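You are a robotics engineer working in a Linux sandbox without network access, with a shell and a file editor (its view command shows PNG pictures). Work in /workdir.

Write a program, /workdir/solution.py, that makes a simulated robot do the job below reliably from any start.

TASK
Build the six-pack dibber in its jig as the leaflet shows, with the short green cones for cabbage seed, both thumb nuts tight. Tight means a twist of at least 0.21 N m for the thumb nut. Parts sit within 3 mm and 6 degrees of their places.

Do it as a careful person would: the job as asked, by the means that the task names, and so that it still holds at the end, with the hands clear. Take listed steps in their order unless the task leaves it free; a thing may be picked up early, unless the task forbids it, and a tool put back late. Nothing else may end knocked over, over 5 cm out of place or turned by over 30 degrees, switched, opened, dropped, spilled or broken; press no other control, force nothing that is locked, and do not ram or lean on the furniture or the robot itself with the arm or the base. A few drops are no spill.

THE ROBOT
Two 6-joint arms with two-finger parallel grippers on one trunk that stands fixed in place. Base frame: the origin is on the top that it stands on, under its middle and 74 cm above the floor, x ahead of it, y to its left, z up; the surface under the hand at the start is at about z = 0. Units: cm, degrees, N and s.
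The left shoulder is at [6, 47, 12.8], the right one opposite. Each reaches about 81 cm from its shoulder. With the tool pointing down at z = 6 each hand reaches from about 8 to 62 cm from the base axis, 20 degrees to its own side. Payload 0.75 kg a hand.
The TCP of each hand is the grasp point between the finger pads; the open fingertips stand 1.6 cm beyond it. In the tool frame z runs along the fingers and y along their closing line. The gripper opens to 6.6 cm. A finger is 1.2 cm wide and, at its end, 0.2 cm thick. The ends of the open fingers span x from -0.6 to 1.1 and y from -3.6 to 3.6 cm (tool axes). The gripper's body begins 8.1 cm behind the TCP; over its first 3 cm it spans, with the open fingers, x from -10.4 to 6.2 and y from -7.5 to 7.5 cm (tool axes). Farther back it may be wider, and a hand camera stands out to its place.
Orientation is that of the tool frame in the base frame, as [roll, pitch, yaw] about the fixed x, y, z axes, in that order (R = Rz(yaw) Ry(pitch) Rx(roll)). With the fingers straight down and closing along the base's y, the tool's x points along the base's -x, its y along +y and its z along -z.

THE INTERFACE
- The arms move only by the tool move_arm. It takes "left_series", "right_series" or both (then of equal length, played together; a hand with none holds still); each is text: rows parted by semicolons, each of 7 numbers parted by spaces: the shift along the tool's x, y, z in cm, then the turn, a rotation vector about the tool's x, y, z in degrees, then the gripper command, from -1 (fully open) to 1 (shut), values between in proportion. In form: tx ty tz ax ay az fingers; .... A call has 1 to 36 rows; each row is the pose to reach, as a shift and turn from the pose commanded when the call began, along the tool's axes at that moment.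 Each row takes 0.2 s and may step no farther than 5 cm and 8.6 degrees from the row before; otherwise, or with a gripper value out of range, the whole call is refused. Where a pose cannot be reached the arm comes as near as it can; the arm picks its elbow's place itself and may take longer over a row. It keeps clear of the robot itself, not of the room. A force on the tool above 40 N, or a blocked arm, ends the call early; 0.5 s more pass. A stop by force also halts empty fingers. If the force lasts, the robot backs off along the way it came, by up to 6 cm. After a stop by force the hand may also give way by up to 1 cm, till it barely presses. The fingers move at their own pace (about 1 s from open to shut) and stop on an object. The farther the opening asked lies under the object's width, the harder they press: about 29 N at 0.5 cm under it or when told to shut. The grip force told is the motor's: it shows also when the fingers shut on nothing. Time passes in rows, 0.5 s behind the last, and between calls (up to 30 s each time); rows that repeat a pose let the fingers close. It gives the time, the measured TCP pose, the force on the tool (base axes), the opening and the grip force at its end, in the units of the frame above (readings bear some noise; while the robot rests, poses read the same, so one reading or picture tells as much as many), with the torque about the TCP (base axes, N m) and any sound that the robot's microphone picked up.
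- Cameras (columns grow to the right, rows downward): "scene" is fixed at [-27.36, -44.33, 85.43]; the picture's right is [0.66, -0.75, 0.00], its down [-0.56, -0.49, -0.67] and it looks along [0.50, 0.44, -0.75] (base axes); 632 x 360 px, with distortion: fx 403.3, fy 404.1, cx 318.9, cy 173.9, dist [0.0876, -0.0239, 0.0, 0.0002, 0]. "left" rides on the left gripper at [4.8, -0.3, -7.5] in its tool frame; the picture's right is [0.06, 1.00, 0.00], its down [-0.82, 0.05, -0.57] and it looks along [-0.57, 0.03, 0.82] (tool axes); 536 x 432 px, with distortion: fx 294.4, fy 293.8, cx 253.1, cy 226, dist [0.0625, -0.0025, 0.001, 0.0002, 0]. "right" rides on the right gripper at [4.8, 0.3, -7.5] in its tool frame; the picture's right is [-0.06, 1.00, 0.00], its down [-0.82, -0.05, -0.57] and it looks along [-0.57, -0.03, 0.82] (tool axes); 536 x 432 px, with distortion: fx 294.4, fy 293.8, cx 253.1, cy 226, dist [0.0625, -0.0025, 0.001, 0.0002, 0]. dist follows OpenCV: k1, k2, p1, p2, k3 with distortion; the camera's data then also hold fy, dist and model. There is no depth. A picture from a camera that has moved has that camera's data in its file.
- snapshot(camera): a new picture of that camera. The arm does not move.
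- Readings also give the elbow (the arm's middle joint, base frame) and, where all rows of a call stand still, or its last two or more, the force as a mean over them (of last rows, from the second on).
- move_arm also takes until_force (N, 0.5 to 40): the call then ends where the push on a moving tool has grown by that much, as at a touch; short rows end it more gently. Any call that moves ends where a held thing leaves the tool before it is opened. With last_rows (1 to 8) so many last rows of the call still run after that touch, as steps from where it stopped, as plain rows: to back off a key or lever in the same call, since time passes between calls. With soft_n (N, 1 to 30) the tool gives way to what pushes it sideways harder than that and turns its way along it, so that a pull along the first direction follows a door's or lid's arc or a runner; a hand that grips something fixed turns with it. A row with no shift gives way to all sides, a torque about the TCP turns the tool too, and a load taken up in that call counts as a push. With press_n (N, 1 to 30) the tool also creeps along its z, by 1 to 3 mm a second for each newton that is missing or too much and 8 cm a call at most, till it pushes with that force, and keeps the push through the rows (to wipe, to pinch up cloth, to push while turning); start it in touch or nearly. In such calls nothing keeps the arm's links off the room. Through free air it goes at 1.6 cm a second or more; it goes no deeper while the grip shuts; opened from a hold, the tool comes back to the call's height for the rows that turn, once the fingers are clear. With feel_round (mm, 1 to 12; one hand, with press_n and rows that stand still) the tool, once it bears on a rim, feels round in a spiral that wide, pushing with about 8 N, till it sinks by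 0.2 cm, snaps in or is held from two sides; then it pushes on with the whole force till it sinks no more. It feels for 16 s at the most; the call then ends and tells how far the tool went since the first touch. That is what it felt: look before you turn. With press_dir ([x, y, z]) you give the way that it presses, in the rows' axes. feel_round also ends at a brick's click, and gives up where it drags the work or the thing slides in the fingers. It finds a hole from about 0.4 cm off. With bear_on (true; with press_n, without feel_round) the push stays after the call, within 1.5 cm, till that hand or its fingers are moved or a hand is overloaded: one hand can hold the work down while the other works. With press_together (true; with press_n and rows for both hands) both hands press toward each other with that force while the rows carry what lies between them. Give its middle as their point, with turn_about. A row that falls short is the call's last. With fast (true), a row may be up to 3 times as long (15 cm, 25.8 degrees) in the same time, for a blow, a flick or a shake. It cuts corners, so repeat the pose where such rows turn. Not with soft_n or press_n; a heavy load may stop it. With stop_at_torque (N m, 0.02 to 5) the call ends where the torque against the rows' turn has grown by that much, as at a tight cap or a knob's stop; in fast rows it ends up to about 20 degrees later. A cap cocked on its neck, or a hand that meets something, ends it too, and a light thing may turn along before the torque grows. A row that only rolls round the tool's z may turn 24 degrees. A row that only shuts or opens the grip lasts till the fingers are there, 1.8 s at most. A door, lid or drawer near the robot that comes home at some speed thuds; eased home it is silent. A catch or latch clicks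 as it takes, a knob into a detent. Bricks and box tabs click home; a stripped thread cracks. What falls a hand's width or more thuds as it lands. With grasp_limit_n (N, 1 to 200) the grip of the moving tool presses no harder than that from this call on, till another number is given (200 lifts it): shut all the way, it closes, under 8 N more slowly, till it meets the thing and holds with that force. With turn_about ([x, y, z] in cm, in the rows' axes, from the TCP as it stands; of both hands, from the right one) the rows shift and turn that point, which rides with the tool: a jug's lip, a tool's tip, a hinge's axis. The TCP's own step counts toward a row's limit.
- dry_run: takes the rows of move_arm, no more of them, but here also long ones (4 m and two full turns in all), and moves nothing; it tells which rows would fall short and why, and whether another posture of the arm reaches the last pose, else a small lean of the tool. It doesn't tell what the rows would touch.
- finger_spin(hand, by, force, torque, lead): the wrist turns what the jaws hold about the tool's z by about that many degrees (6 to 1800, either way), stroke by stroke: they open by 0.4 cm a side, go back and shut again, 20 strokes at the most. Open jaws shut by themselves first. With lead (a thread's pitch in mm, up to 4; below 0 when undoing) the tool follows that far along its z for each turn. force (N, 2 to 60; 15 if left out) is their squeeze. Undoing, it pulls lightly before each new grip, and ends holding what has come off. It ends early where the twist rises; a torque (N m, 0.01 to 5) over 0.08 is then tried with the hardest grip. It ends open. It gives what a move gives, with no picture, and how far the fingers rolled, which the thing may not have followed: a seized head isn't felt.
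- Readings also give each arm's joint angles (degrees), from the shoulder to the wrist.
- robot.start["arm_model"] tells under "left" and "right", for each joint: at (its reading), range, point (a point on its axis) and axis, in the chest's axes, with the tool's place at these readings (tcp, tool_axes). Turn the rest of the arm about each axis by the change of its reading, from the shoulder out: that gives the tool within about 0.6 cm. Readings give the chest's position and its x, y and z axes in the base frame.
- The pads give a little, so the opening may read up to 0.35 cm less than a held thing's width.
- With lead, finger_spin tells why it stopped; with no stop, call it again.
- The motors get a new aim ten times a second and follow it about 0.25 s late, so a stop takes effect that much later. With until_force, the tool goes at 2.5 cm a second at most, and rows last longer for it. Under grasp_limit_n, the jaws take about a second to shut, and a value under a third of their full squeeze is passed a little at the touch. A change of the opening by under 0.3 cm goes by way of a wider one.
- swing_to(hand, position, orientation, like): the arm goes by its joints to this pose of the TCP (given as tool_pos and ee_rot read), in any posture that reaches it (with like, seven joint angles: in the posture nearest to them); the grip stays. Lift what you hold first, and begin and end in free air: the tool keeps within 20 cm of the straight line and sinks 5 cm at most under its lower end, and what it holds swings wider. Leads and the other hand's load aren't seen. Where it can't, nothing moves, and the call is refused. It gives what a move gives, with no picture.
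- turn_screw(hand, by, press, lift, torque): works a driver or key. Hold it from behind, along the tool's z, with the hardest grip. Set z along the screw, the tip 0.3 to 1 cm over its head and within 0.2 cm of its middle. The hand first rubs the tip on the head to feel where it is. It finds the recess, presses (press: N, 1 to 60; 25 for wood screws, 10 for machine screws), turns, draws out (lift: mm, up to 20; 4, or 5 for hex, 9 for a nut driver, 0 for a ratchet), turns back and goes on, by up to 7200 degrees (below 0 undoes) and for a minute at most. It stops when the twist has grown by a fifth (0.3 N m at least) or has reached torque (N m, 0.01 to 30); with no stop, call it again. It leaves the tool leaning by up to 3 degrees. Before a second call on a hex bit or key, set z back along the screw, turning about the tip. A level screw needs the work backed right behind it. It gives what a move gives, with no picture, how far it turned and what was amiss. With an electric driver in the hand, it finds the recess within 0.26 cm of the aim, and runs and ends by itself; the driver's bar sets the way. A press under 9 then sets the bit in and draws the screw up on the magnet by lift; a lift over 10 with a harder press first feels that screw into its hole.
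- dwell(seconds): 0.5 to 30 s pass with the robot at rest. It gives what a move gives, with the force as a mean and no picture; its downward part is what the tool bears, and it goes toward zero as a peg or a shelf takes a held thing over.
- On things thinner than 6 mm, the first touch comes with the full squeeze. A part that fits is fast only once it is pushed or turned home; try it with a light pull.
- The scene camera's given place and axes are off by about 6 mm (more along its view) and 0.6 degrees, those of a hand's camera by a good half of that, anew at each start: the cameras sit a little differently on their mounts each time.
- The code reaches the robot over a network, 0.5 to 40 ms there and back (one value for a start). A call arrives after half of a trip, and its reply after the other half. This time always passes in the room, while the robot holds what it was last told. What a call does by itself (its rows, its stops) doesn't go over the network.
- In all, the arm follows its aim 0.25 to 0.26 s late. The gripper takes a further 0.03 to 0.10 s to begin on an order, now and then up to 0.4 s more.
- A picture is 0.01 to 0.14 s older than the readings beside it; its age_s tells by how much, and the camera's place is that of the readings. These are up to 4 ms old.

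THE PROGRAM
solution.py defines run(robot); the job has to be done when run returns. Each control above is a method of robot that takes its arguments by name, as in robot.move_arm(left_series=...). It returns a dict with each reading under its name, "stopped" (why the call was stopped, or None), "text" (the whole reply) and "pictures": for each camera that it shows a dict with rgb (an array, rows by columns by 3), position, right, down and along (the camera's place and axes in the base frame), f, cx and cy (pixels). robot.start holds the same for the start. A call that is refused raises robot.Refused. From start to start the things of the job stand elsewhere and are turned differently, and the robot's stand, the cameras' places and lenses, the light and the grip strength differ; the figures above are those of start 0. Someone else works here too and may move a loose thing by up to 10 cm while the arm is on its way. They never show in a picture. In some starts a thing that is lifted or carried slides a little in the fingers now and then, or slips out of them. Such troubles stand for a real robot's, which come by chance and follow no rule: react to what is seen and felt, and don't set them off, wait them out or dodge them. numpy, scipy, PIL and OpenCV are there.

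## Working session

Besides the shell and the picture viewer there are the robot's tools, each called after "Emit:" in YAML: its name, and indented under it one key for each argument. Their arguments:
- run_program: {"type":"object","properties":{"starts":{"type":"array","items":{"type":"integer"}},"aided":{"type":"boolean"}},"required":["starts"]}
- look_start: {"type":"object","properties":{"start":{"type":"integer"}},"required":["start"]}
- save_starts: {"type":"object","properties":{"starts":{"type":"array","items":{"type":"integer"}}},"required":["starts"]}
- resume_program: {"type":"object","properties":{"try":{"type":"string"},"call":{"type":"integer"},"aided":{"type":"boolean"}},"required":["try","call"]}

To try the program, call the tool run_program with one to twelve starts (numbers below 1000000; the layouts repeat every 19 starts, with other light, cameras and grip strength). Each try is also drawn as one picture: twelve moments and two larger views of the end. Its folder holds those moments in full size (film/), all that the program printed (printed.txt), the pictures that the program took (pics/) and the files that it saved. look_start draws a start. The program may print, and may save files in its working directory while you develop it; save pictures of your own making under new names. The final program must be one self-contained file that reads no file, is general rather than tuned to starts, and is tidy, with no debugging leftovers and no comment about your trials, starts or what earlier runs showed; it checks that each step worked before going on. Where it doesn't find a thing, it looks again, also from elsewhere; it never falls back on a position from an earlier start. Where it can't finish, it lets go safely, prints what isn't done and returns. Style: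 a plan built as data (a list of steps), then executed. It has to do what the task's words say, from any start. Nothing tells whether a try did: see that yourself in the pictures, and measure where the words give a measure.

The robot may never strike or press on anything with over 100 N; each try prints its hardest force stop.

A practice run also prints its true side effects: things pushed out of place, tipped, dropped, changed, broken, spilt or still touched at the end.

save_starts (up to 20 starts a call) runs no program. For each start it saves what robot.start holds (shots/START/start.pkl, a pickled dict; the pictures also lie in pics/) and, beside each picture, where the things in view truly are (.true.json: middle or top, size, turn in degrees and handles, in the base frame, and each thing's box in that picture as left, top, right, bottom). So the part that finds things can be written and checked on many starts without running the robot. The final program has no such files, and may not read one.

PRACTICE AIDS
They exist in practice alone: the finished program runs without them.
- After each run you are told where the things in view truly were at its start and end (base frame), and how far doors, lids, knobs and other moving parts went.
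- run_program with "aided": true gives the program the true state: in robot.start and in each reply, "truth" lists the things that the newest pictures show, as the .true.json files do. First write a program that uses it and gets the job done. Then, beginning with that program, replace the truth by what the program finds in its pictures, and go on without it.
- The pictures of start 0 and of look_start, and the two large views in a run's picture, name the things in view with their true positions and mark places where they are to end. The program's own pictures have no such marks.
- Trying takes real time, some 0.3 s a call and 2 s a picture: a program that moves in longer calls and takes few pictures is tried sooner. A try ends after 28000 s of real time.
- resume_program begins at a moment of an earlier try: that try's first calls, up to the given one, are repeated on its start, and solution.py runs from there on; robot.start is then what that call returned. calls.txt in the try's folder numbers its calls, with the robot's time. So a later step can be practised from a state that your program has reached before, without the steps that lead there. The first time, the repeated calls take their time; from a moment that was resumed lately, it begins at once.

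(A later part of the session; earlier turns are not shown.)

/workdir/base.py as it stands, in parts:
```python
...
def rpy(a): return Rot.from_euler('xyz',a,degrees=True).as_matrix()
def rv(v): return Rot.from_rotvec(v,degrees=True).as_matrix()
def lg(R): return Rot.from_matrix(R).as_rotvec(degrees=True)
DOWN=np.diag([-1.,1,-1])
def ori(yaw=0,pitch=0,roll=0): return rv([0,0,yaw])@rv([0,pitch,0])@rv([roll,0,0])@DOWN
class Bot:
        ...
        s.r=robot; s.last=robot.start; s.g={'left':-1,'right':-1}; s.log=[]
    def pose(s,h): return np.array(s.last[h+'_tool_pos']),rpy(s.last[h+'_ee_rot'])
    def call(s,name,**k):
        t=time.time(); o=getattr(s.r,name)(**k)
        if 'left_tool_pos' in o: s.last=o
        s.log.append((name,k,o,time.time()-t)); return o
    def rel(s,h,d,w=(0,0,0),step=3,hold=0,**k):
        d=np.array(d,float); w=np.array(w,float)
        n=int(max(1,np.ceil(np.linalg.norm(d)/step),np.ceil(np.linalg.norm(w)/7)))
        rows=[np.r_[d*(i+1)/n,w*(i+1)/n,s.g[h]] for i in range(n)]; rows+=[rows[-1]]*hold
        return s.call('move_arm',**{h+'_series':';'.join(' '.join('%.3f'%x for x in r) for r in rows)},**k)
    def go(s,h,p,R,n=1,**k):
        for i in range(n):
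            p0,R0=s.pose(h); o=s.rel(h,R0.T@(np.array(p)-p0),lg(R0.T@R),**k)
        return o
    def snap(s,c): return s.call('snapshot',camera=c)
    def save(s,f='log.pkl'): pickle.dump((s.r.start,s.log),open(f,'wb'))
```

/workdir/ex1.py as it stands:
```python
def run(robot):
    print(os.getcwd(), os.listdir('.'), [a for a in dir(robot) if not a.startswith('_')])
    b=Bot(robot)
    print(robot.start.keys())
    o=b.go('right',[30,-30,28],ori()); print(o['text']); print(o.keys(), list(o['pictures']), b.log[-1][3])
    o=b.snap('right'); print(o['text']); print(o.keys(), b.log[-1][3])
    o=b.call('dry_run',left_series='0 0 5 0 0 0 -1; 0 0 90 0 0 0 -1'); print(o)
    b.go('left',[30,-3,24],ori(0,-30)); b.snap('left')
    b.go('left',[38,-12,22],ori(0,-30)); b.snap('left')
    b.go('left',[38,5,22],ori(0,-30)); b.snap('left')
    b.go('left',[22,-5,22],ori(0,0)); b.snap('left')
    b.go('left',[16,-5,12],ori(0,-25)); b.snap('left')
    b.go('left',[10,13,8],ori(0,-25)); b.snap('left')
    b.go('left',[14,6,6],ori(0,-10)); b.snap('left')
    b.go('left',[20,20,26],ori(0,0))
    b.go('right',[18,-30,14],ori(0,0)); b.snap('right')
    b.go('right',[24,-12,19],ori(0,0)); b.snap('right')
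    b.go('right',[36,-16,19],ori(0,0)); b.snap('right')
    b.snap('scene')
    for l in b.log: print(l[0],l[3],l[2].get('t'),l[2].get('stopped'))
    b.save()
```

View /workdir/v/a.png

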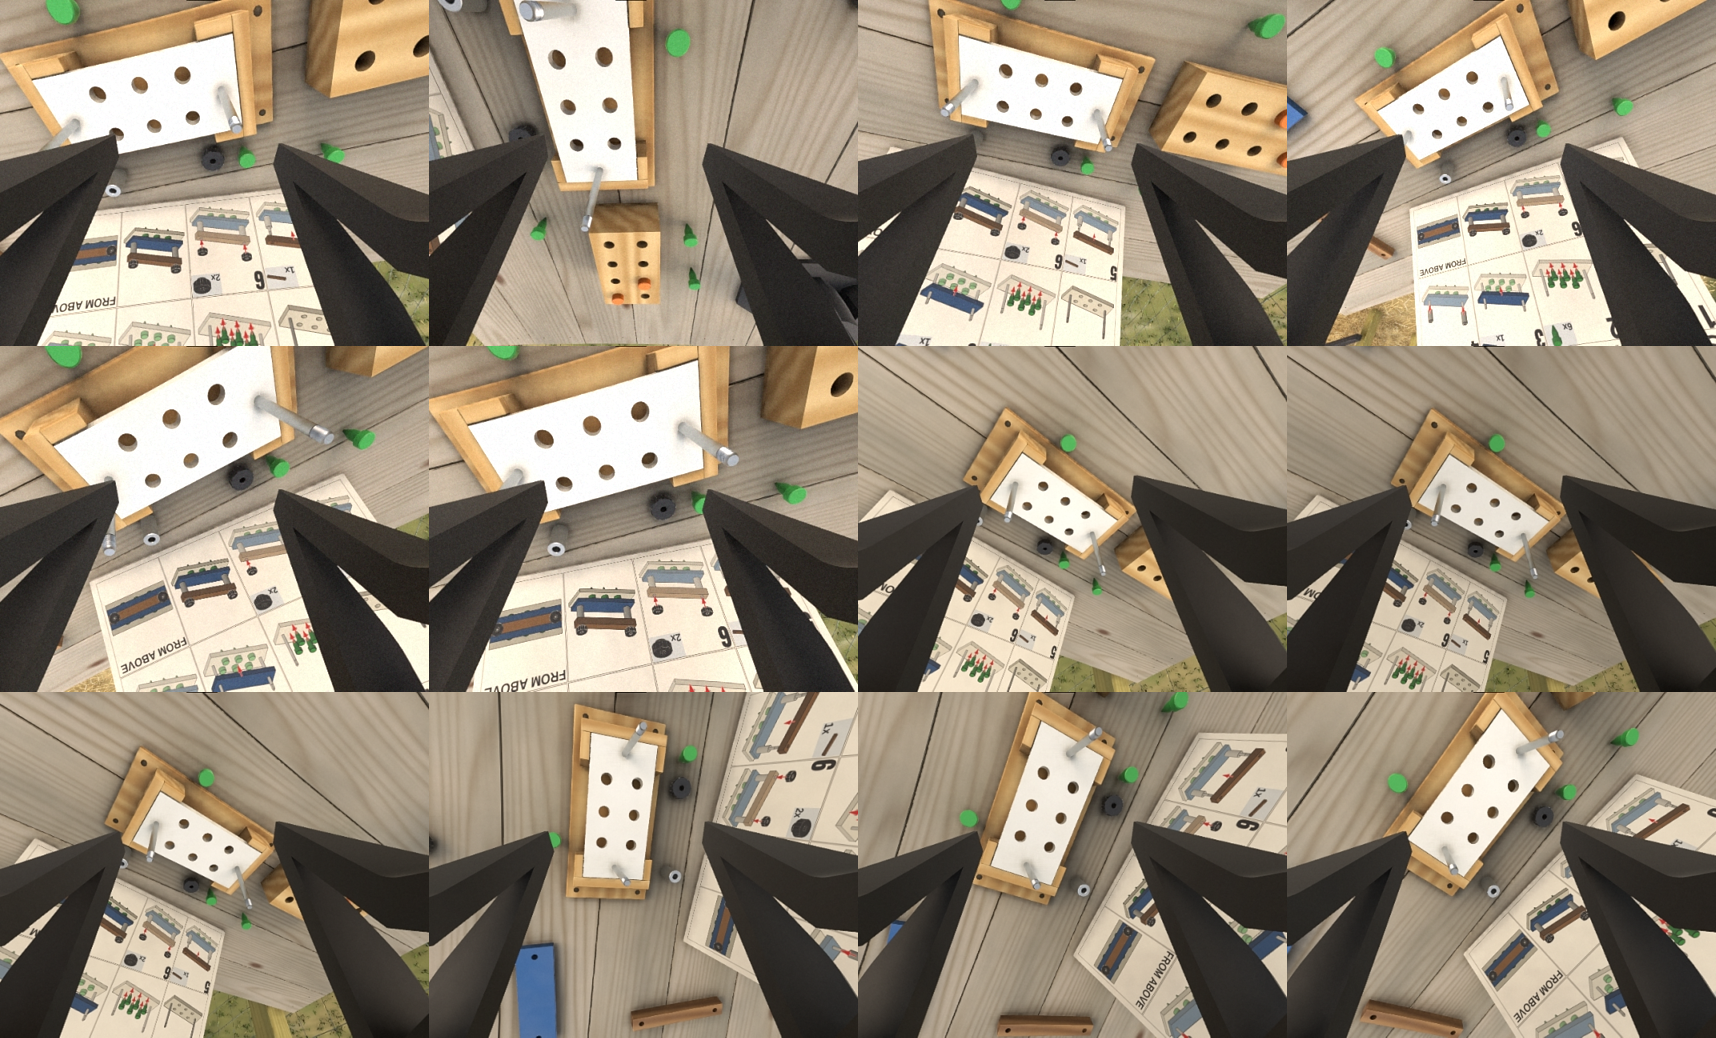

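View /workdir/v/b.png

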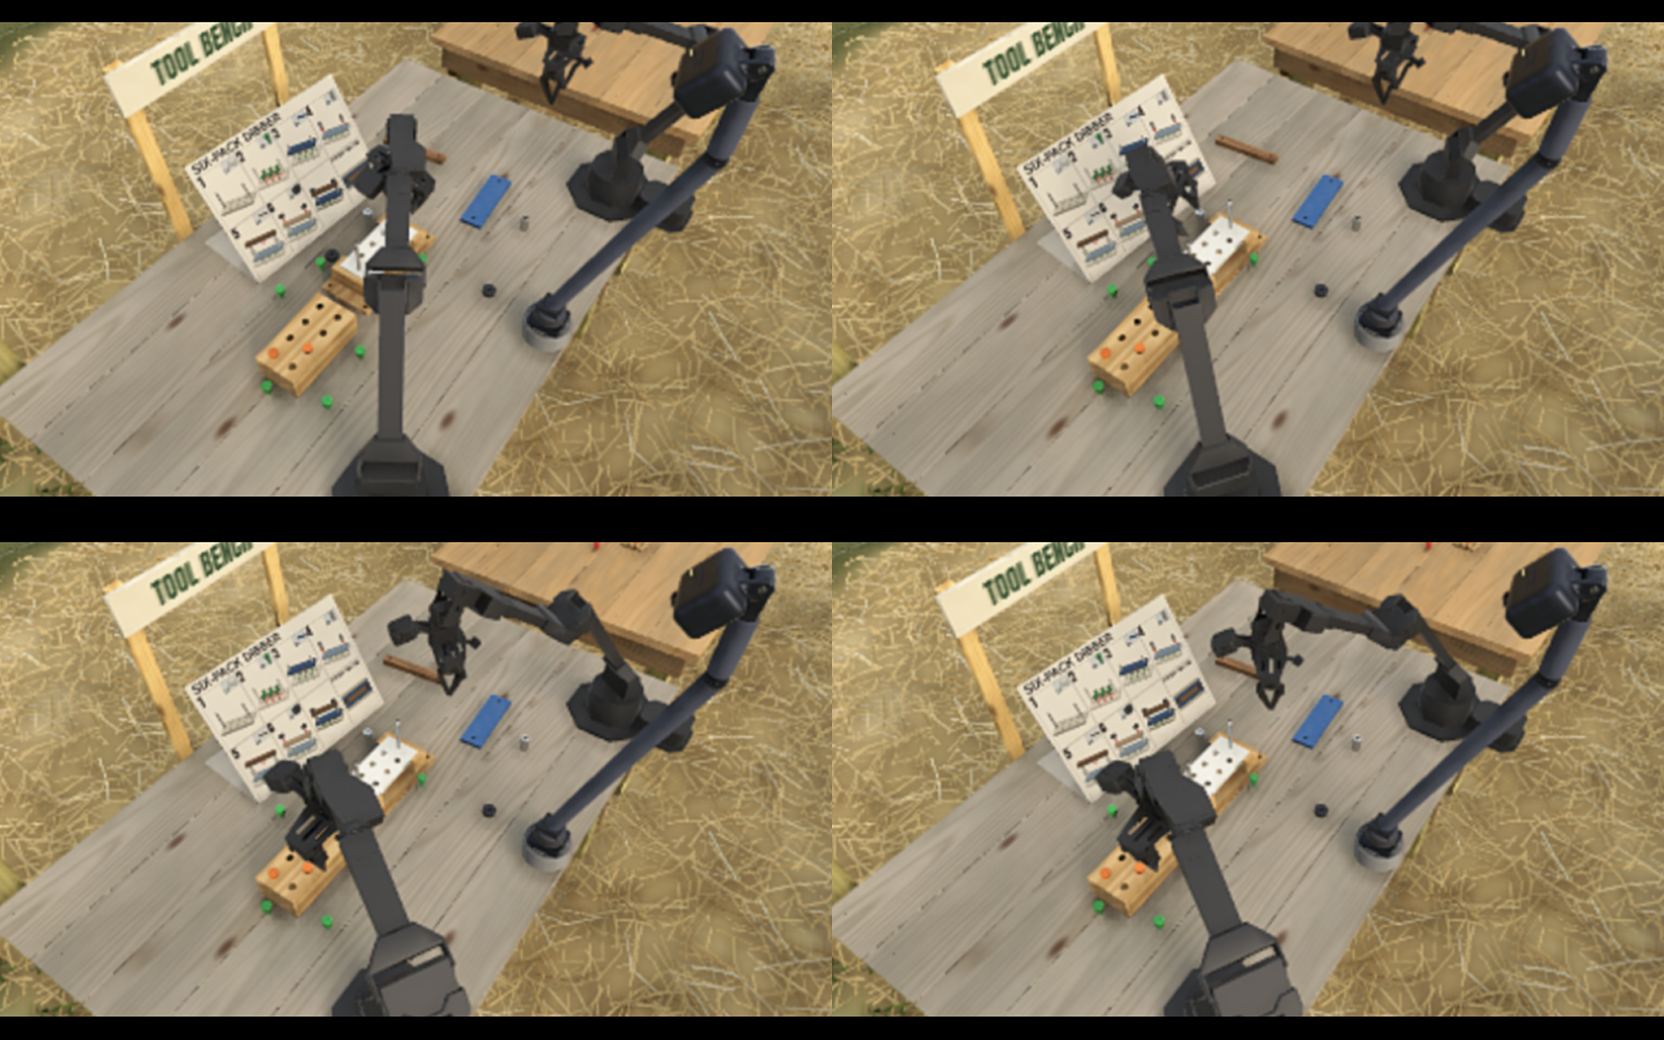

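```bash
cd /workdir && cat > an.py <<'EOF'
import numpy as np, cv2, pickle
from scipy.optimize import least_squares
from scipy.ndimage import map_coordinates, gaussian_filter
from base import *
np.set_printoptions(precision=2,suppress=True,linewidth=170)
def load(run):
    st,log=pickle.load(open(f'/workdir/runs/{run}/log.pkl','rb'))
    last=st; out=[]
    for name,k,o,_ in log:
        if name=='snapshot':
            c=k['camera']; out.append(dict(h=c,pic=o['pictures'][c],rd=last,truth=o.get('truth')))
        elif 'left_tool_pos' in o: last=o
    return st,log,out
def camT(p):
    T=np.eye(4); R=np.c_[p['right'],p['down'],p['along']]; u,s,v=np.linalg.svd(R); T[:3,:3]=u@v; T[:3,3]=p['position']; return T
def K(p): return np.array([[p['f'],0,p['cx']],[0,p['fy'],p['cy']],[0,0,1]])
def proj(p,T,X):
    X=(np.asarray(X,float)-T[:3,3])@T[:3,:3]
    x,y=X[...,0]/X[...,2],X[...,1]/X[...,2]; k1,k2,p1,p2,k3=p['dist']; r=x*x+y*y; g=1+k1*r+k2*r*r
    return np.stack([p['f']*(x*g+2*p1*x*y+p2*(r+2*x*x))+p['cx'],p['fy']*(y*g+p1*(r+2*y*y)+2*p2*x*y)+p['cy']],-1)
def rays(p,T,uv):
    n=cv2.undistortPoints(np.asarray(uv,float).reshape(-1,1,2),K(p),np.asarray(p['dist'],float)).reshape(-1,2)
    return np.c_[n,np.ones(len(n))]@T[:3,:3].T
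def onz(p,T,uv,z):
    d=rays(p,T,uv); return T[:3,3]+d*((z-T[2,3])/d[:,2])[:,None]
def se3(x):
    T=np.eye(4); T[:3,:3]=rv(x[3:6]); T[:3,3]=x[:3]; return T
def unse3(T): return np.r_[T[:3,3],lg(T[:3,:3])]
def toolT(rd,h):
    T=np.eye(4); T[:3,:3]=rpy(rd[h+'_ee_rot']); T[:3,3]=rd[h+'_tool_pos']; return T
def edges(g,uv,nrm,w=3,pol=1):
    s=np.arange(-w,w+.01,.25); P=uv[:,None]+s[None,:,None]*nrm[:,None]
    v=map_coordinates(g,[P[...,1],P[...,0]],order=1,mode='nearest'); d=pol*(v[:,4:]-v[:,:-4]); s=s[2:-2]
    d=gaussian_filter(d,(0,2)); i=d.argmax(1).clip(1,len(s)-2); a,b,c=[d[np.arange(len(d)),i+k] for k in(-1,0,1)]
    o=s[i]+.25*np.clip(.5*(a-c)/np.minimum(a-2*b+c,-1e-6),-1,1)
    return uv+o[:,None]*nrm,b
EOF
cat > cal1.py <<'EOF'
from an import *
import sys
ZP=5.5
def holes(p,T,C):
    g=p['rgb'].min(2).astype(np.float32); gs=cv2.GaussianBlur(g,(0,0),.8)
    u=proj(p,T,C).astype(int); top=np.percentile(gs[max(0,u[1]-50):u[1]+50,max(0,u[0]-50):u[0]+50],85)
    m=(gs>.75*top).astype(np.uint8); cs,hi=cv2.findContours(m,cv2.RETR_CCOMP,cv2.CHAIN_APPROX_NONE)
    c=[]
    for k,h in zip(cs,hi[0]):
        if h[3]<0 or len(k)<12: continue
        X=onz(p,T,k[:,0],C[2]); m_=X.mean(0); r=np.linalg.norm(X-m_,axis=1)
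        if .55<r.mean()<1.1 and r.std()<.13 and np.linalg.norm(m_-C)<9: c.append(proj(p,T,m_))
    return np.array(c)
def model(a,b): return np.array([[x*b,y*a,0] for x in(-1,1) for y in(-1,0,1)],float)
D=[]
for run in ('003_start0','003_start13','003_start10'):
    st,log,V=load(run)
    C=np.array([t['centre'] for t in st['truth'] if t['name']=='dibber plate'][0]); C[2]=ZP
    for v in V:
        p=v['pic']; T=camT(p); c=holes(p,T,C)
        if len(c)!=6: continue
        X=onz(p,T,c,ZP); X=X-X.mean(0); M=model(3.6,2.0)
        idx=[np.linalg.norm(X-m,axis=1).argmin() for m in M]
        if len(set(idx))<6: continue
        v.update(run=run,C=C,c=c[idx],T=T); D.append(v)
        X=X[idx]
        if len(D)%12==0: print(run,v['h'],X[2,1]-X[0,1],X[4,0]-X[1,0],onz(p,T,c,ZP).mean(0)-C)
print(len(D))
pickle.dump(D,open('cal.pkl','wb'))
# aspect
def res(x):
    r=[]
    for v in D:
        p=v['pic']; M=model(3.6,x[0]); ok,rr,tt=cv2.solvePnP(M,v['c'],K(p),p['dist'],flags=cv2.SOLVEPNP_SQPNP); rr,tt=cv2.solvePnPRefineLM(M,v['c'],K(p),p['dist'],rr,tt)
        r.append(cv2.projectPoints(M,rr,tt,K(p),p['dist'])[0].ravel()-v['c'].ravel())
    return np.concatenate(r)
for b in (1.8,1.9,2.0,2.05,2.1,2.15,2.2,2.3): print(b,res([b]).std())
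EOF
python3 cal1.py
```

```text
003_start0 right 8.172975351924144 3.959804627746095 [-1.98 -1.16  0.  ]
003_start13 left 8.303396883880652 4.119024671550072 [-0.34 -0.12  0.  ]
003_start13 left 8.463702245602299 4.226478940772033 [-0.26 -0.33  0.  ]
003_start13 left 8.270410568061662 4.063735560040023 [-0.47 -0.19  0.  ]
003_start13 right 7.734947238030625 3.9984613585033486 [ 1.4  -2.91  0.  ]
003_start13 right 7.80392622894688 4.0690948929550785 [ 1.54 -2.68  0.  ]
003_start13 right 7.822669615485563 3.911482422876908 [ 0.25 -1.65  0.  ]
003_start10 left 8.586976809456852 4.2150268420815635 [-0.33 -0.86  0.  ]
003_start10 right 7.990936126726751 3.869202197894559 [-1.53 -0.2   0.  ]
003_start10 right 8.135320489322522 4.032778930704048 [-1.08 -0.02  0.  ]
129
1.8 0.07529066468685806
1.9 0.35978291613046204
2.0 0.5993594047113009
2.05 0.7000699280739154
2.1 0.7929629072093646
2.15 0.8800622886634664
2.2 0.9626655404864024
2.3 1.1176204986307943
```

```bash
cd /workdir && cat > cal2.py <<'EOF'
from an import *
D=pickle.load(open('cal.pkl','rb'))
M=np.array([[x*2,y*4,0] for x in(-1,1) for y in(-1,0,1)],float)
S=[]
for v in D:
    p=v['pic']; ok,rr,tt=cv2.solvePnP(M,v['c'],K(p),p['dist'],flags=cv2.SOLVEPNP_SQPNP); rr,tt=cv2.solvePnPRefineLM(M,v['c'],K(p),p['dist'],rr,tt)
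    T=np.eye(4); T[:3,:3]=cv2.Rodrigues(rr)[0]; T[:3,3]=tt.ravel(); T=np.linalg.inv(T)
    g=p['rgb'].min(2).astype(np.float32)
    a=np.linspace(0,2*np.pi,24,endpoint=False); U=np.c_[np.cos(a),np.sin(a),0*a]
    P=[(M[:,None]+.8*U).reshape(-1,3)]; N=[np.tile(U,(6,1))]; kind=[np.zeros(144)]
    s=np.linspace(-1,1,25)
    for sg in(-1,1):
        P.append(np.c_[3.8*s,0*s+9*sg,0*s]); N.append(np.tile([0,-sg,0],(25,1))); kind.append(s*0+1)
        P.append(np.c_[0*s+4.25*sg,8.5*s,0*s]); N.append(np.tile([-sg,0,0],(25,1))); kind.append(s*0+2)
    P=np.concatenate(P);N=np.concatenate(N);kind=np.concatenate(kind).astype(int)
    for it in range(2):
        uv=proj(p,T,P); tg=proj(p,T,P+.01*np.cross(N,[0,0,1]))-uv; n=np.c_[tg[:,1],-tg[:,0]]; n/=np.linalg.norm(n,axis=1)[:,None]
        n*=np.sign(((proj(p,T,P+.01*N)-uv)*n).sum(1))[:,None]
        e,st=edges(g,uv,n,3.5); ok=(st>5)&(uv>3).all(1)&(uv<[532,428]).all(1)
        def f(x): return ((proj(p,T@se3(x),P+N*x[6:][kind][:,None])-e)*n).sum(1)[ok]
        o=least_squares(f,np.zeros(9),loss='cauchy',f_scale=.2); T=T@se3(o.x)
    S.append(np.r_[o.x[6:],np.median(abs(o.fun))]); v['Tp']=T
S=np.array(S); print(np.median(S,0).round(3),S.std(0))
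pickle.dump(D,open('cal.pkl','wb'))
for v in D[::4]:
    T=v['Tp'].copy(); T[:3,3]+=v['C']; Tt=toolT(v['rd'],v['h']); X=np.linalg.inv(Tt)@v['T']; Ttrue=T@np.linalg.inv(X)
    print(v['run'],v['h'][0],'pos',Tt[:3,3].round(0),'q',np.round(v['rd'][v['h']+'_joint angles']).astype(int),'dp',Ttrue[:3,3]-Tt[:3,3],'dr',lg(Ttrue[:3,:3]@Tt[:3,:3].T))
EOF
python3 cal2.py
```

```text
[-0.08  0.22  0.08  0.08] [0.01 0.02 0.02 0.01]
003_start0 l pos [25.  3. 29.] q [ 67  39   0  17   0 125  69] dp [ 0.33 -0.62 -1.15] dr [-0.35 -0.71 -2.85]
003_start0 l pos [31. -1. 24.] q [ 54  48   0  13  25 114 122] dp [ 0.05 -0.6  -1.03] dr [-0.65 -1.15 -2.27]
003_start0 l pos [32. -0. 22.] q [ 53  46   0  21  24 111 104] dp [-0.12 -0.58 -1.02] dr [-0.61 -1.59 -2.41]
003_start0 r pos [27. -7. 24.] q [ 62  21   0  59   0 101  41] dp [ 0.46  1.17 -0.84] dr [-0.82 -5.27 -0.12]
003_start0 r pos [24. -3. 31.] q [ 66  36   0  20   5 124  94] dp [ 0.24  0.78 -1.24] dr [-0.23 -4.63 -2.16]
003_start0 r pos [18. -2. 27.] q [ 84  21   0  56 -21  99 147] dp [ 0.19  0.48 -0.2 ] dr [ 1.24 -5.51  0.43]
003_start13 l pos [36.  6. 26.] q [ 53  45   0  13   0 122  81] dp [-0.07 -0.32 -1.07] dr [ 1.23 -1.92  0.69]
003_start13 l pos [35.  3. 21.] q [ 56  44   0  25   0 111 139] dp [-0.07 -0.32 -0.97] dr [ 0.78 -1.76 -0.12]
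003_start13 l pos [35.  6. 26.] q [ 55  38   0  24   0 118  64] dp [ 0.24 -0.1  -1.15] dr [ 0.98 -2.26  0.59]
003_start13 l pos [41.  8. 22.] q [ 45  48   0  14   9 118   3] dp [ 0.03 -0.3  -1.13] dr [ 1.18 -2.3   0.43]
003_start13 l pos [32.  4. 26.] q [ 64  46   0  13 -16 124  10] dp [ 0.18 -0.06 -0.92] dr [ 0.57 -2.82  0.43]
003_start13 l pos [37.  4. 20.] q [ 60  51   0  16 -16 118  26] dp [ 0.09 -0.02 -0.68] dr [ 0.81 -2.82  0.03]
003_start13 l pos [37.  5. 20.] q [ 58  52   0  12 -13 121  33] dp [-0.   -0.08 -0.79] dr [ 1.06 -2.7   0.23]
003_start13 l pos [38.  7. 20.] q [ 52  43   0  28  -1 114  37] dp [ 0.09 -0.12 -0.86] dr [ 1.06 -3.04  0.17]
003_start13 r pos [30. -4. 29.] q [ 61  40   0  16   0 124  24] dp [-0.42  0.5  -0.22] dr [3.12 1.72 4.86]
003_start13 r pos [30. -5. 28.] q [ 61  34   0  29   0 117  24] dp [-0.23  0.53  0.64] dr [4.41 1.28 4.71]
003_start13 r pos [30. -4. 28.] q [ 61  42   0  14   0 124  26] dp [-0.39  0.37  0.31] dr [3.2  1.75 4.91]
003_start13 r pos [30. -4. 28.] q [ 61  41   0  16   0 123  28] dp [-0.39  0.53  0.93] dr [4.96 0.71 4.9 ]
003_start13 r pos [37. -2. 25.] q [ 54  16   0  71   6  61 141] dp [-0.12  0.03  0.3 ] dr [ 2.3  -0.73  3.02]
003_start13 r pos [38.  2. 27.] q [ 54  45   0  14   8 100 124] dp [-0.09  0.14  0.73] dr [ 3.08 -0.51  3.94]
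003_start13 r pos [37.  2. 27.] q [ 56  45   0  13   6 101 123] dp [0.03 0.2  0.45] dr [2.99 0.03 4.29]
003_start13 r pos [37.  1. 25.] q [ 55  46   0  14   7 103 112] dp [-0.32  0.23  1.02] dr [ 3.43 -0.72  4.23]
003_start13 r pos [39. -1. 25.] q [ 48  47   0  13  20 106  93] dp [-0.06  0.33 -0.43] dr [2.25 1.08 3.69]
003_start10 l pos [28.  4. 29.] q [ 63  41   0  13   0 126  64] dp [ 0.18 -0.47 -1.69] dr [ 1.   -1.32  1.35]
003_start10 l pos [28.  3. 29.] q [ 64  40   0  16   0 124  66] dp [ 0.09 -0.48 -1.79] dr [ 0.94 -1.4   1.2 ]
003_start10 l pos [28.  3. 28.] q [ 64  41   0  14   0 124  66] dp [ 0.19 -0.44 -1.77] dr [ 0.92 -1.39  1.29]
003_start10 r pos [ 27. -10.  29.] q [ 61  17   0  56   0 108  11] dp [ 0.18  0.08 -0.18] dr [-0.84 -3.53  4.67]
003_start10 r pos [ 30. -11.  27.] q [ 56  15   0  61   0 103  10] dp [ 0.22  0.08 -0.09] dr [-1.16 -3.44  5.06]
003_start10 r pos [29. -7. 32.] q [ 59  34   0  21   2 125  69] dp [-0.01  0.3  -0.28] dr [-0.93 -3.14  3.66]
003_start10 r pos [ 35. -13.  26.] q [40 16  0 64 21 99 22] dp [ 0.12 -0.07 -0.56] dr [-1.14 -4.25  4.49]
003_start10 r pos [23. -6. 27.] q [ 76  11   0  70 -20  92 141] dp [-0.06  0.34  0.26] dr [-1.94 -4.02  5.53]
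003_start10 r pos [35. -6. 23.] q [ 51  46   0  17  10 124  83] dp [-0.11  0.35 -0.59] dr [-1.12 -2.83  4.  ]
003_start10 r pos [34. -9. 29.] q [ 50  38   0  21  10 126  62] dp [ 0.07  0.2  -0.36] dr [-0.33 -2.58  3.84]
```

```bash
cd /workdir && cat >> an.py <<'EOF'
J6=[0,1,3,4,5,6]
class Kin:
    def __init__(s,st,h):
        m=st['arm_model'][h]; s.at=np.array(m['at'])[J6]; s.pt=np.array(m['point'])[J6]+[0,0,12.8]; s.ax=np.array(m['axis'])[J6]; s.ax/=np.linalg.norm(s.ax,axis=1)[:,None]
        s.T0=np.eye(4); R=np.array(m['tool_axes']).T; u,_,v=np.linalg.svd(R); s.T0[:3,:3]=u@v; s.T0[:3,3]=np.array(m['tcp'])+[0,0,12.8]
    def fk(s,q):
        T=np.eye(4); P=[];A=[]
        for j in range(6):
            P.append(T[:3,:3]@s.pt[j]+T[:3,3]); A.append(T[:3,:3]@s.ax[j])
            E=np.eye(4); E[:3,:3]=rv(s.ax[j]*(q[j]-s.at[j])); E[:3,3]=s.pt[j]-E[:3,:3]@s.pt[j]; T=T@E
        return T@s.T0,np.array(P),np.array(A)
    def exact(s,q,T):
        q=np.array(q,float)
        for i in range(3):
            F,P,A=s.fk(q); J=np.r_[np.cross(A,F[:3,3]-P).T*np.pi/180,A.T]
            q+=np.linalg.solve(J.T@J+1e-6*np.eye(6),J.T@np.r_[T[:3,3]-F[:3,3],lg(T[:3,:3]@F[:3,:3].T)])
        return q
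    def grav(s,q):
        F,P,A=s.fk(q); ms=[(1,(P[1]+P[2])/2,.8),(2,(P[2]+P[4])/2,.75),(5,P[4]+(F[:3,3]-P[4])*.45,.8)]
        return np.array([sum(m*9.81*np.cross(c-P[j],[0,0,-1])@A[j]/100 for k,c,m in ms if k>=j) for j in range(6)])
EOF
cat > cal3.py <<'EOF'
from an import *
D=pickle.load(open('cal.pkl','rb'))
G={}
for run in ('003_start0','003_start13','003_start10'):
    st,log,_=load(run)
    for h in('left','right'):
        kin=Kin(st,h); V=[v for v in D if v['run']==run and v['h']==h]
        seq=[(o['t'],np.array(o[h+'_joint angles'])[J6]) for n,k,o,_ in log if 't' in o]
        e=[]
        for v in V:
            q=np.array(v['rd'][h+'_joint angles'])[J6]; Tt=toolT(v['rd'],h); e.append(unse3(np.linalg.inv(kin.fk(q)[0])@Tt))
            v['X']=np.linalg.inv(Tt)@v['T']
        X=se3(np.mean([unse3(v['X']) for v in V],0))
        for v in V:
            q=np.array(v['rd'][h+'_joint angles'])[J6]
            v['q']=kin.exact(q,v['T']@np.linalg.inv(X)); v['tau']=kin.grav(v['q'])
            i=[k for k,s in enumerate(seq) if s[0]==v['rd']['t']][0]; v['dq']=seq[i][1]-seq[i-1][1]
        G[run,h]=(kin,V,X); print(run,h,len(V),'fk err',np.abs(e).max(0),'X',unse3(X)[:3],np.std([unse3(v['X']) for v in V],0))
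def fit(key,sc,zp,use,verbose=False):
    kin,V,X=G[key]
    def f(x):
        r=[]
        for v in V:
            dq=x[:6]+use[0]*x[12:18]*v['tau']+use[1]*x[18:24]*np.tanh(v['dq']/.5)
            Tc=kin.fk(v['q']+dq)[0]@X@se3(x[6:12])
            Tc=se3(x[24:30]*use[2])@Tc
            T=v['Tp'].copy(); T[:3,3]=T[:3,3]*sc+[*v['C'][:2],zp]
            E=Tc@np.linalg.inv(T); c=np.r_[v['C'][:2],zp]
            r.append(np.r_[(E[:3,:3]@c+E[:3,3]-c)/.05,lg(E[:3,:3])/.15])
        return np.r_[np.concatenate(r),x[:6]/3,x[6:9]/.3,x[9:12]/.4,x[12:18]/1,x[18:24]/1,x[24:]/2]
    o=least_squares(f,np.zeros(30)); r=o.fun[:6*len(V)].reshape(-1,6)*([.05]*3+[.15]*3)
    if verbose: print(key,'rms',r.std(0),'\n   off',o.x[:6],'cam',o.x[6:12],'\n   comp',o.x[12:18],'back',o.x[18:24],'base',o.x[24:])
    return o.cost,r
if __name__=='__main__':
  for use in((0,0,0),(1,0,0),(1,1,0),(1,1,1)):
    print(use)
    for k in G: fit(k,1.025,5.7,use,True) if use==(1,1,0) else print(fit(k,1.025,5.7,use)[1].std(0))
EOF
python3 cal3.py
```

```text
003_start0 left 10 fk err [0.03 0.02 0.07 0.13 0.06 0.08] X [ 4.81 -0.26 -7.42] [0.03 0.01 0.03 0.05 0.04 0.03]
003_start0 right 12 fk err [0.05 0.04 0.05 0.11 0.09 0.11] X [ 4.73  0.26 -7.32] [0.04 0.05 0.03 0.08 0.05 0.02]
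003_start13 left 33 fk err [0.06 0.05 0.07 0.14 0.12 0.12] X [ 4.83 -0.3  -7.4 ] [0.02 0.03 0.03 0.04 0.05 0.04]
003_start13 right 36 fk err [0.05 0.05 0.07 0.11 0.13 0.14] X [ 4.7   0.26 -7.28] [0.04 0.06 0.04 0.08 0.08 0.04]
003_start10 left 13 fk err [0.03 0.03 0.05 0.1  0.06 0.06] X [ 4.77 -0.33 -7.41] [0.01 0.02 0.01 0.02 0.03 0.03]
003_start10 right 25 fk err [0.05 0.03 0.05 0.1  0.1  0.11] X [ 4.79  0.35 -7.26] [0.06 0.03 0.02 0.05 0.04 0.04]
(0, 0, 0)
[0.03 0.03 0.14 0.19 0.23 0.07]
[0.03 0.06 0.04 0.18 0.14 0.09]
[0.09 0.05 0.15 0.2  0.24 0.14]
[0.27 0.42 0.76 0.98 0.6  0.19]
[0.04 0.02 0.03 0.04 0.05 0.05]
[0.05 0.06 0.07 0.17 0.22 0.15]
(1, 0, 0)
[0.03 0.03 0.14 0.19 0.23 0.07]
[0.03 0.06 0.04 0.18 0.14 0.09]
[0.08 0.06 0.15 0.19 0.22 0.14]
[0.27 0.41 0.75 0.95 0.62 0.17]
[0.04 0.02 0.03 0.04 0.05 0.05]
[0.05 0.05 0.07 0.19 0.2  0.14]
(1, 1, 0)
('003_start0', 'left') rms [0.04 0.04 0.08 0.14 0.23 0.12] 
   off [ 0.22 -0.27  1.57 -0.12 -1.24 -2.79] cam [ 0.01 -0.15 -0.09 -0.56  0.17  0.18] 
   comp [-0.    0.06 -0.4   0.73 -0.47 -0.  ] back [0.02 0.17 0.44 0.09 0.15 0.14] base [0. 0. 0. 0. 0. 0.]
('003_start0', 'right') rms [0.03 0.06 0.04 0.17 0.14 0.08] 
   off [ 2.61  0.97 -0.99 -5.11 -1.18  1.73] cam [ 0.11  0.29  0.13 -0.23  0.28  0.22] 
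   comp [-0.   -0.03  0.06 -0.04 -0.39 -0.  ] back [ 0.02 -0.01 -0.03 -0.01 -0.03 -0.07] base [0. 0. 0. 0. 0. 0.]
('003_start13', 'left') rms [0.07 0.05 0.15 0.19 0.19 0.12] 
   off [ 1.12  0.67 -0.24 -2.51 -0.57  0.38] cam [ 0.16 -0.3   0.03 -0.09  0.42  0.26] 
   comp [ 0.   -0.05 -0.08  0.02  1.11 -0.  ] back [-0.08 -0.03 -0.09 -0.22 -0.02 -0.08] base [0. 0. 0. 0. 0. 0.]
('003_start13', 'right') rms [0.26 0.38 0.67 0.83 0.59 0.16] 
   off [-0.46 -6.51  1.31  3.02 -1.34 -3.58] cam [ 0.23 -0.07  0.26  0.42  0.29  0.08] 
   comp [0.   0.56 0.1  2.65 2.04 0.  ] back [-0.1  -0.61 -0.42 -0.13 -0.48  0.02] base [0. 0. 0. 0. 0. 0.]
('003_start10', 'left') rms [0.02 0.02 0.03 0.03 0.05 0.04] 
   off [ 0.79  0.63 -0.44 -2.02 -0.07  0.92] cam [ 0.21 -0.26  0.09 -0.04 -0.1  -0.13] 
   comp [-0.    0.05 -0.04 -0.02 -0.05  0.  ] back [-0.12 -0.01 -0.03 -0.18 -0.01 -0.07] base [0. 0. 0. 0. 0. 0.]
('003_start10', 'right') rms [0.05 0.05 0.05 0.17 0.19 0.11] 
   off [ 1.58 -0.39  0.33 -3.69 -0.72 -4.24] cam [-0.09  0.27 -0.87 -0.32  0.22  0.08] 
   comp [ 0.    0.08 -0.09  0.04 -0.67 -0.  ] back [-0.02 -0.14 -0.19 -0.08 -0.11 -0.09] base [0. 0. 0. 0. 0. 0.]
(1, 1, 1)
[0.04 0.04 0.08 0.13 0.2  0.12]
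[0.02 0.03 0.03 0.14 0.11 0.07]
[0.07 0.05 0.14 0.18 0.17 0.13]
[0.26 0.38 0.65 0.83 0.55 0.25]
[0.01 0.02 0.03 0.03 0.05 0.04]
[0.04 0.04 0.05 0.17 0.18 0.1 ]
```

```bash
cd /workdir && cat > cal4.py <<'EOF'
from cal3 import *
M=np.array([[x*2,y*4,0] for x in(-1,1) for y in(-1,0,1)],float)
k=('003_start13','right')
c,r=fit(k,1.025,5.7,(0,0,0))
for v,rr in zip(G[k][1],r): print(rr,v['q'].round(0),v['pic']['age_s'],np.abs(proj(v['pic'],v['Tp'],M)-v['c']).max().round(2))
EOF
python3 cal4.py | tail -36
```

```text
[-0.49 -0.96 -1.64 -2.23  1.21  0.1 ] [ 61.  39.  18.  -1. 124.  22.] 0.122 0.16
[ 0.13  0.08  0.27 -0.02 -0.16  0.1 ] [ 61.  39.  17.  -1. 123.  24.] 0.109 0.48
[ 0.4   0.64  0.93  1.29 -0.78  0.01] [ 61.  40.  17.  -1. 124.  23.] 0.106 0.37
[ 0.29  0.53  0.91  1.35 -0.8  -0.17] [ 61.  40.  17.  -1. 123.  23.] 0.136 0.36
[-0.05 -0.05 -0.15  0.09 -0.07 -0.17] [ 61.  40.  17.  -1. 123.  23.] 0.133 0.33
[-0.37 -0.55 -1.   -1.25  0.42 -0.05] [ 61.  34.  30.  -1. 117.  24.] 0.107 0.37
[-0.2  -0.57 -1.14 -1.62  0.81  0.07] [ 61.  40.  18.  -1. 123.  24.] 0.137 0.25
[ 0.19  0.26  0.13  0.05 -0.2   0.11] [ 61.  40.  19.  -1. 122.  25.] 0.135 0.4
[ 0.17  0.23  0.14 -0.05 -0.14  0.09] [ 61.  40.  17.  -0. 122.  25.] 0.132 0.29
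[ 0.14  0.17 -0.23 -0.08 -0.19 -0.02] [ 61.  41.  17.  -0. 122.  26.] 0.106 0.26
[ 0.11  0.07  0.14  0.28 -0.2  -0.15] [ 61.  40.  17.  -0. 122.  28.] 0.137 0.39
[-0.14 -0.29 -0.87 -0.86  0.43  0.02] [ 61.  42.  17.  -0. 122.  28.] 0.135 0.29
[ 0.52  0.84  1.4   1.46 -0.93 -0.04] [ 61.  34.  31.  -0. 116.  28.] 0.133 0.4
[-0.27 -0.73 -1.32 -1.87  0.78  0.05] [ 61.  40.  18.  -0. 122.  28.] 0.13 0.44
[ 0.2   0.25  0.11  0.01 -0.15  0.1 ] [ 61.  40.  19.  -0. 121.  28.] 0.137 0.29
[ 0.18  0.18  0.13 -0.05 -0.18  0.07] [ 61.  41.  17.  -0. 122.  32.] 0.134 0.28
[ 0.14  0.05  0.08 -0.04 -0.18 -0.04] [ 61.  41.  17.  -0. 121.  32.] 0.131 0.3
[-0.32 -0.35 -0.33 -0.27  0.19 -0.68] [ 54.  16.  71.   6.  61. 141.] 0.111 0.38
[-0.62 -0.83 -1.61 -2.36  1.1  -0.04] [ 57.  42.  19.   3.  97. 140.] 0.117 0.27
[-0.15 -0.08 -0.09 -0.81  0.04  0.12] [ 57.  43.  15.   3.  99. 140.] 0.114 0.27
[ 0.6   0.77  1.64  2.07 -1.31 -0.12] [ 56.  37.  30.   3.  92. 139.] 0.111 0.23
[-0.21 -0.04 -0.29 -0.54 -0.01  0.28] [ 54.  47.   9.   8. 102. 124.] 0.11 0.29
[ 0.05  0.18  0.49  0.21 -0.41 -0.03] [ 54.  47.  10.   9. 102. 123.] 0.118 0.41
[-0.04 -0.01  0.24 -0.07 -0.61 -0.05] [ 55.  47.  10.   7. 103. 123.] 0.115 0.34
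[-0.14 -0.12 -0.02 -0.34 -0.23 -0.07] [ 55.  47.  10.   6. 102. 123.] 0.112 0.33
[-0.13 -0.14 -0.04 -0.57 -0.47  0.12] [ 55.  49.   6.   6. 105. 123.] 0.11 0.34
[-0.29 -0.31 -0.49 -0.54  0.64  0.17] [ 56.  50.   6.   6. 104. 124.] 0.107 0.35
[ 0.39  0.4   0.88  1.08 -0.25 -0.19] [ 55.  39.  27.   6.  94. 122.] 0.114 0.38
[-0.04  0.01  0.16 -0.28 -0.11 -0.01] [ 55.  45.  13.   7. 104. 113.] 0.112 0.26
[-0.11 -0.09 -0.63 -0.69  0.5   0.09] [ 55.  48.  11.   7. 105. 113.] 0.11 0.41
[-0.02  0.03  0.11 -0.23  0.28 -0.08] [ 54.  46.  13.   9. 104. 106.] 0.108 0.28
[-0.01  0.03  0.11 -0.03 -0.04 -0.  ] [ 54.  46.  13.   9. 104. 106.] 0.138 0.29
[ 0.22  0.4   0.85  0.71 -1.04 -0.04] [ 47.  47.  15.  20. 106.  91.] 0.114 0.33
[ 0.28  0.7   1.3   1.48 -1.54  0.01] [ 48.  48.  12.  20. 107.  93.] 0.111 0.35
[ 0.01 -0.17  0.07 -0.15 -0.38 -0.51] [ 47.  49.  10.  20. 108.  92.] 0.108 0.26
[-0.28 -0.1  -0.08  0.14 -0.1  -0.5 ] [ 47.  46.  16.  20. 105.  91.] 0.128 0.3
```

```bash
cd /workdir
cat > ex3.py <<'EOF'
def run(robot):
    b=Bot(robot)
    o=b.call('swing_to',hand='left',position=[28,10,20],orientation=[180,0,180]); print('swing',o['left_tool_pos'],o['left_ee_rot'],o['t'])
    def show(tag):
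        p,R=b.pose('left'); print(tag,'t',b.last['t'],(p-[28,10,20]).round(2),lg(R@DOWN.T).round(1),b.last['left_wrist_force'],b.last['left_joint angles'])
    for i in range(2): b.call('dwell',seconds=.5); show('dwell')
    for ax in range(3):
        for d in (.1,.1,.1,.1,.1,.1,-.1,-.1,-.1,-.1,-.1,-.1,-.1,-.1,-.1,-.1,.2,.2):
            v=np.zeros(3); v[ax]=d; b.rel('left',v); show(f'ax{ax} {d}')
    for d in (.5,.5,.5,-.5,-.5,-.5,-.5,.5): b.rel('left',[0,0,0],[0,0,d]); show(f'rz {d}')
    for d in (.5,.5,.5,-.5,-.5,-.5,-.5,.5): b.rel('left',[0,0,0],[0,d,0]); show(f'ry {d}')
    for d in (5,-5,5,-5):
        b.rel('left',[d,0,0]); show(f'big {d}'); b.call('dwell',seconds=.5); show('dwell')
    b.go('left',[20,25,15],ori(60),2)
    for g in (-1,-.5,0,.5,1,-1):
        b.g['left']=g; o=b.rel('left',[0,0,0],hold=4); print(g,o['left_width'],o['left_gripper_force'],o['t']); b.snap('left')
    b.go('left',[20,8,24],ori(0),2)
    b.go('right',[20,-18,24],ori(90)@rv([0,-50,0]),2); b.snap('right')
    b.go('left',[20,8,24],ori(-90),2); b.snap('right')
    b.go('left',[20,8,24],ori(-45),2); b.snap('right')
    b.g['left']=1; b.go('left',[20,8,24],ori(0),2); b.snap('right')
    b.go('left',[20,8,24],ori(90),2); b.snap('right')
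    b.save()
EOF
cat base.py ex3.py > solution.py
```

```text
(no output)
```

Emit:
run_program:
  starts: [13]

```text
start 13: the program ran to its end; ended at 97 s after 112 calls; force stops 0; side effects: none; picture: runs/004_start13/film.png
truly, at the start (base frame, cm): short cone middle [51.9, 25.3, 2.0], turned -175.0 degrees; short cone middle [38.2, 44.0, 2.0], turned 127.0 degrees; short cone middle [49.7, 14.4, 2.0], turned -82.0 degrees; short cone middle [31.5, 0.5, 2.0], turned 144.0 degrees; short cone middle [28.1, 27.6, 2.0], turned -155.0 degrees; short cone middle [26.5, 39.8, 2.0], turned -57.0 degrees; keeper plate middle [29.9, -25.9, 0.6], turned -85.0 degrees; dibber handle middle [55.7, -31.0, 1.0], turned -173.0 degrees; spacer middle [17.9, -23.3, 2.0], turned 74.0 degrees; spacer middle [50.1, -3.6, 2.0], turned 169.0 degrees; thumb nut middle [14.9, -1.8, 0.9], turned -125.0 degrees; thumb nut middle [50.1, 10.1, 0.9], turned -17.0 degrees; dibber plate middle [40.0, 5.0, 9.7], turned -90.0 degrees; long cone middle [35.6, 34.3, 4.1], turned -90.0 degrees; cone block middle [38.0, 32.0, 3.1], turned -90.0 degrees; long cone middle [40.4, 38.9, 4.1], turned -90.0 degrees
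truly, at the end (base frame, cm): short cone middle [51.9, 25.3, 2.0], turned -175.0 degrees; short cone middle [38.2, 44.0, 2.0], turned 127.0 degrees; short cone middle [49.7, 14.4, 2.0], turned -82.0 degrees; short cone middle [31.5, 0.5, 2.0], turned 144.0 degrees; short cone middle [28.1, 27.6, 2.0], turned -155.0 degrees; short cone middle [26.5, 39.8, 2.0], turned -57.0 degrees; keeper plate middle [29.9, -25.9, 0.6], turned -85.0 degrees; dibber handle middle [55.7, -31.0, 1.0], turned -173.0 degrees; spacer middle [17.9, -23.3, 2.0], turned 74.0 degrees; spacer middle [50.1, -3.6, 2.0], turned 169.0 degrees; thumb nut middle [14.9, -1.8, 0.9], turned -125.0 degrees; thumb nut middle [50.1, 10.1, 0.9], turned -17.0 degrees; dibber plate middle [40.0, 5.0, 9.7], turned -90.0 degrees; long cone middle [35.6, 34.3, 4.1], turned -90.0 degrees; cone block middle [38.0, 32.0, 3.1], turned -90.0 degrees; long cone middle [40.4, 38.9, 4.1], turned -90.0 degrees
5 t 44.9 [-0.07  0.02 -0.79] [ 1.   0.7 -1.1] [-1.2, 2.4, -0.4] [59.3, 14.8, 0.0, 77.3, 0.1, 89.1, 58.1]
rz -0.5 t 45.6 [-0.07  0.02 -0.79] [ 1.   0.7 -1.1] [-1.8, 2.2, -0.2] [59.3, 14.8, 0.0, 77.3, 0.1, 89.2, 58.1]
rz -0.5 t 46.4 [-0.07  0.02 -0.79] [ 1.   0.7 -0.8] [-2.5, 4.1, -2.1] [59.3, 14.8, 0.0, 77.2, 0.1, 89.2, 58.5]
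rz -0.5 t 47.1 [-0.07  0.02 -0.78] [ 1.   0.7 -0.6] [-0.7, 1.8, 0.0] [59.3, 14.8, 0.0, 77.2, 0.1, 89.2, 58.7]
rz -0.5 t 47.8 [-0.07  0.02 -0.78] [1.  0.7 0.4] [-0.7, 1.5, -0.9] [59.3, 14.8, 0.0, 77.2, 0.1, 89.2, 59.6]
rz 0.5 t 48.6 [-0.08  0.03 -0.78] [ 1.1  0.7 -0. ] [-3.3, 3.7, -2.1] [59.3, 14.8, 0.0, 77.2, 0.1, 89.2, 59.3]
ry 0.5 t 49.3 [-0.11  0.01 -0.78] [ 0.9  0.9 -0. ] [-2.8, 2.5, -1.5] [59.2, 14.8, 0.0, 77.2, 0.4, 89.2, 59.2]
ry 0.5 t 50.0 [-0.14  0.16 -0.65] [ 1.1  1.4 -0. ] [-5.3, 8.1, -4.0] [59.0, 14.9, 0.0, 77.0, 0.7, 89.9, 58.9]
ry 0.5 t 50.8 [-0.17  0.14 -0.64] [ 1.   1.7 -0. ] [-2.9, 3.9, -0.8] [58.9, 14.9, 0.0, 76.9, 1.0, 89.9, 58.8]
ry -0.5 t 51.5 [-0.17  0.14 -0.64] [ 1.   1.7 -0. ] [-2.2, 3.6, -0.3] [58.9, 14.9, 0.0, 76.9, 1.0, 89.9, 58.8]
ry -0.5 t 52.2 [-0.05  0.08 -0.64] [ 0.9  1.2 -0. ] [1.1, -2.1, 0.8] [59.0, 14.9, 0.0, 76.9, 0.6, 89.6, 58.9]
ry -0.5 t 53.0 [ 0.    0.03 -0.69] [ 1.   0.7 -0.1] [2.9, -5.4, 3.8] [59.2, 14.9, 0.0, 77.0, 0.2, 89.4, 59.1]
ry -0.5 t 53.7 [ 0.06 -0.02 -0.74] [ 1.   0.3 -0. ] [3.8, -5.6, 3.8] [59.3, 14.9, 0.0, 77.1, -0.2, 89.0, 59.2]
ry 0.5 t 54.4 [ 0.01 -0.05 -0.74] [ 0.8  0.5 -0. ] [1.0, -0.8, -0.5] [59.2, 14.9, 0.0, 77.1, 0.1, 89.0, 59.1]
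big 5 t 55.4 [-4.81 -0.11 -1.17] [ 1.6  0.8 -0.2] [5.7, -10.4, 2.8] [65.1, 11.1, 0.0, 83.3, 0.1, 87.4, 64.9]
dwell t 56.4 [-4.86 -0.05 -1.19] [ 1.6  0.8 -0.2] [4.8, -10.6, 2.7] [65.1, 10.9, 0.0, 83.5, 0.1, 87.3, 64.9]
big -5 t 57.3 [-0.17  0.2  -0.52] [0.7 0.6 0.2] [-5.1, 7.5, -4.5] [59.2, 14.1, 0.0, 77.8, 0.2, 89.0, 59.3]
dwell t 58.3 [-0.14  0.16 -0.53] [0.7 0.6 0.1] [-4.9, 7.9, -3.7] [59.2, 14.2, 0.0, 77.7, 0.2, 89.0, 59.3]
big 5 t 59.2 [-4.93 -0.17 -1.12] [ 1.6  0.8 -0.2] [4.9, -10.8, 3.3] [65.3, 11.1, 0.0, 83.2, 0.2, 87.5, 65.0]
dwell t 60.3 [-4.96 -0.12 -1.14] [ 1.6  0.9 -0.1] [5.5, -10.4, 2.4] [65.3, 11.0, 0.0, 83.4, 0.2, 87.4, 65.1]
big -5 t 61.2 [-0.04  0.22 -0.6 ] [0.7 0.6 0.2] [-5.7, 8.4, -5.3] [59.1, 14.3, 0.0, 77.7, 0.2, 88.9, 59.2]
dwell t 62.2 [-0.02  0.19 -0.59] [0.7 0.6 0.2] [-5.5, 7.6, -3.6] [59.1, 14.4, 0.0, 77.6, 0.2, 89.0, 59.2]
-1 6.61 0.0 66.8
-0.5 5.01 0.0 68.6
0 3.3 0.1 70.3
0.5 1.6 0.0 72.1
1 0.0 25.5 73.9
-1 6.61 0.0 76.2
```

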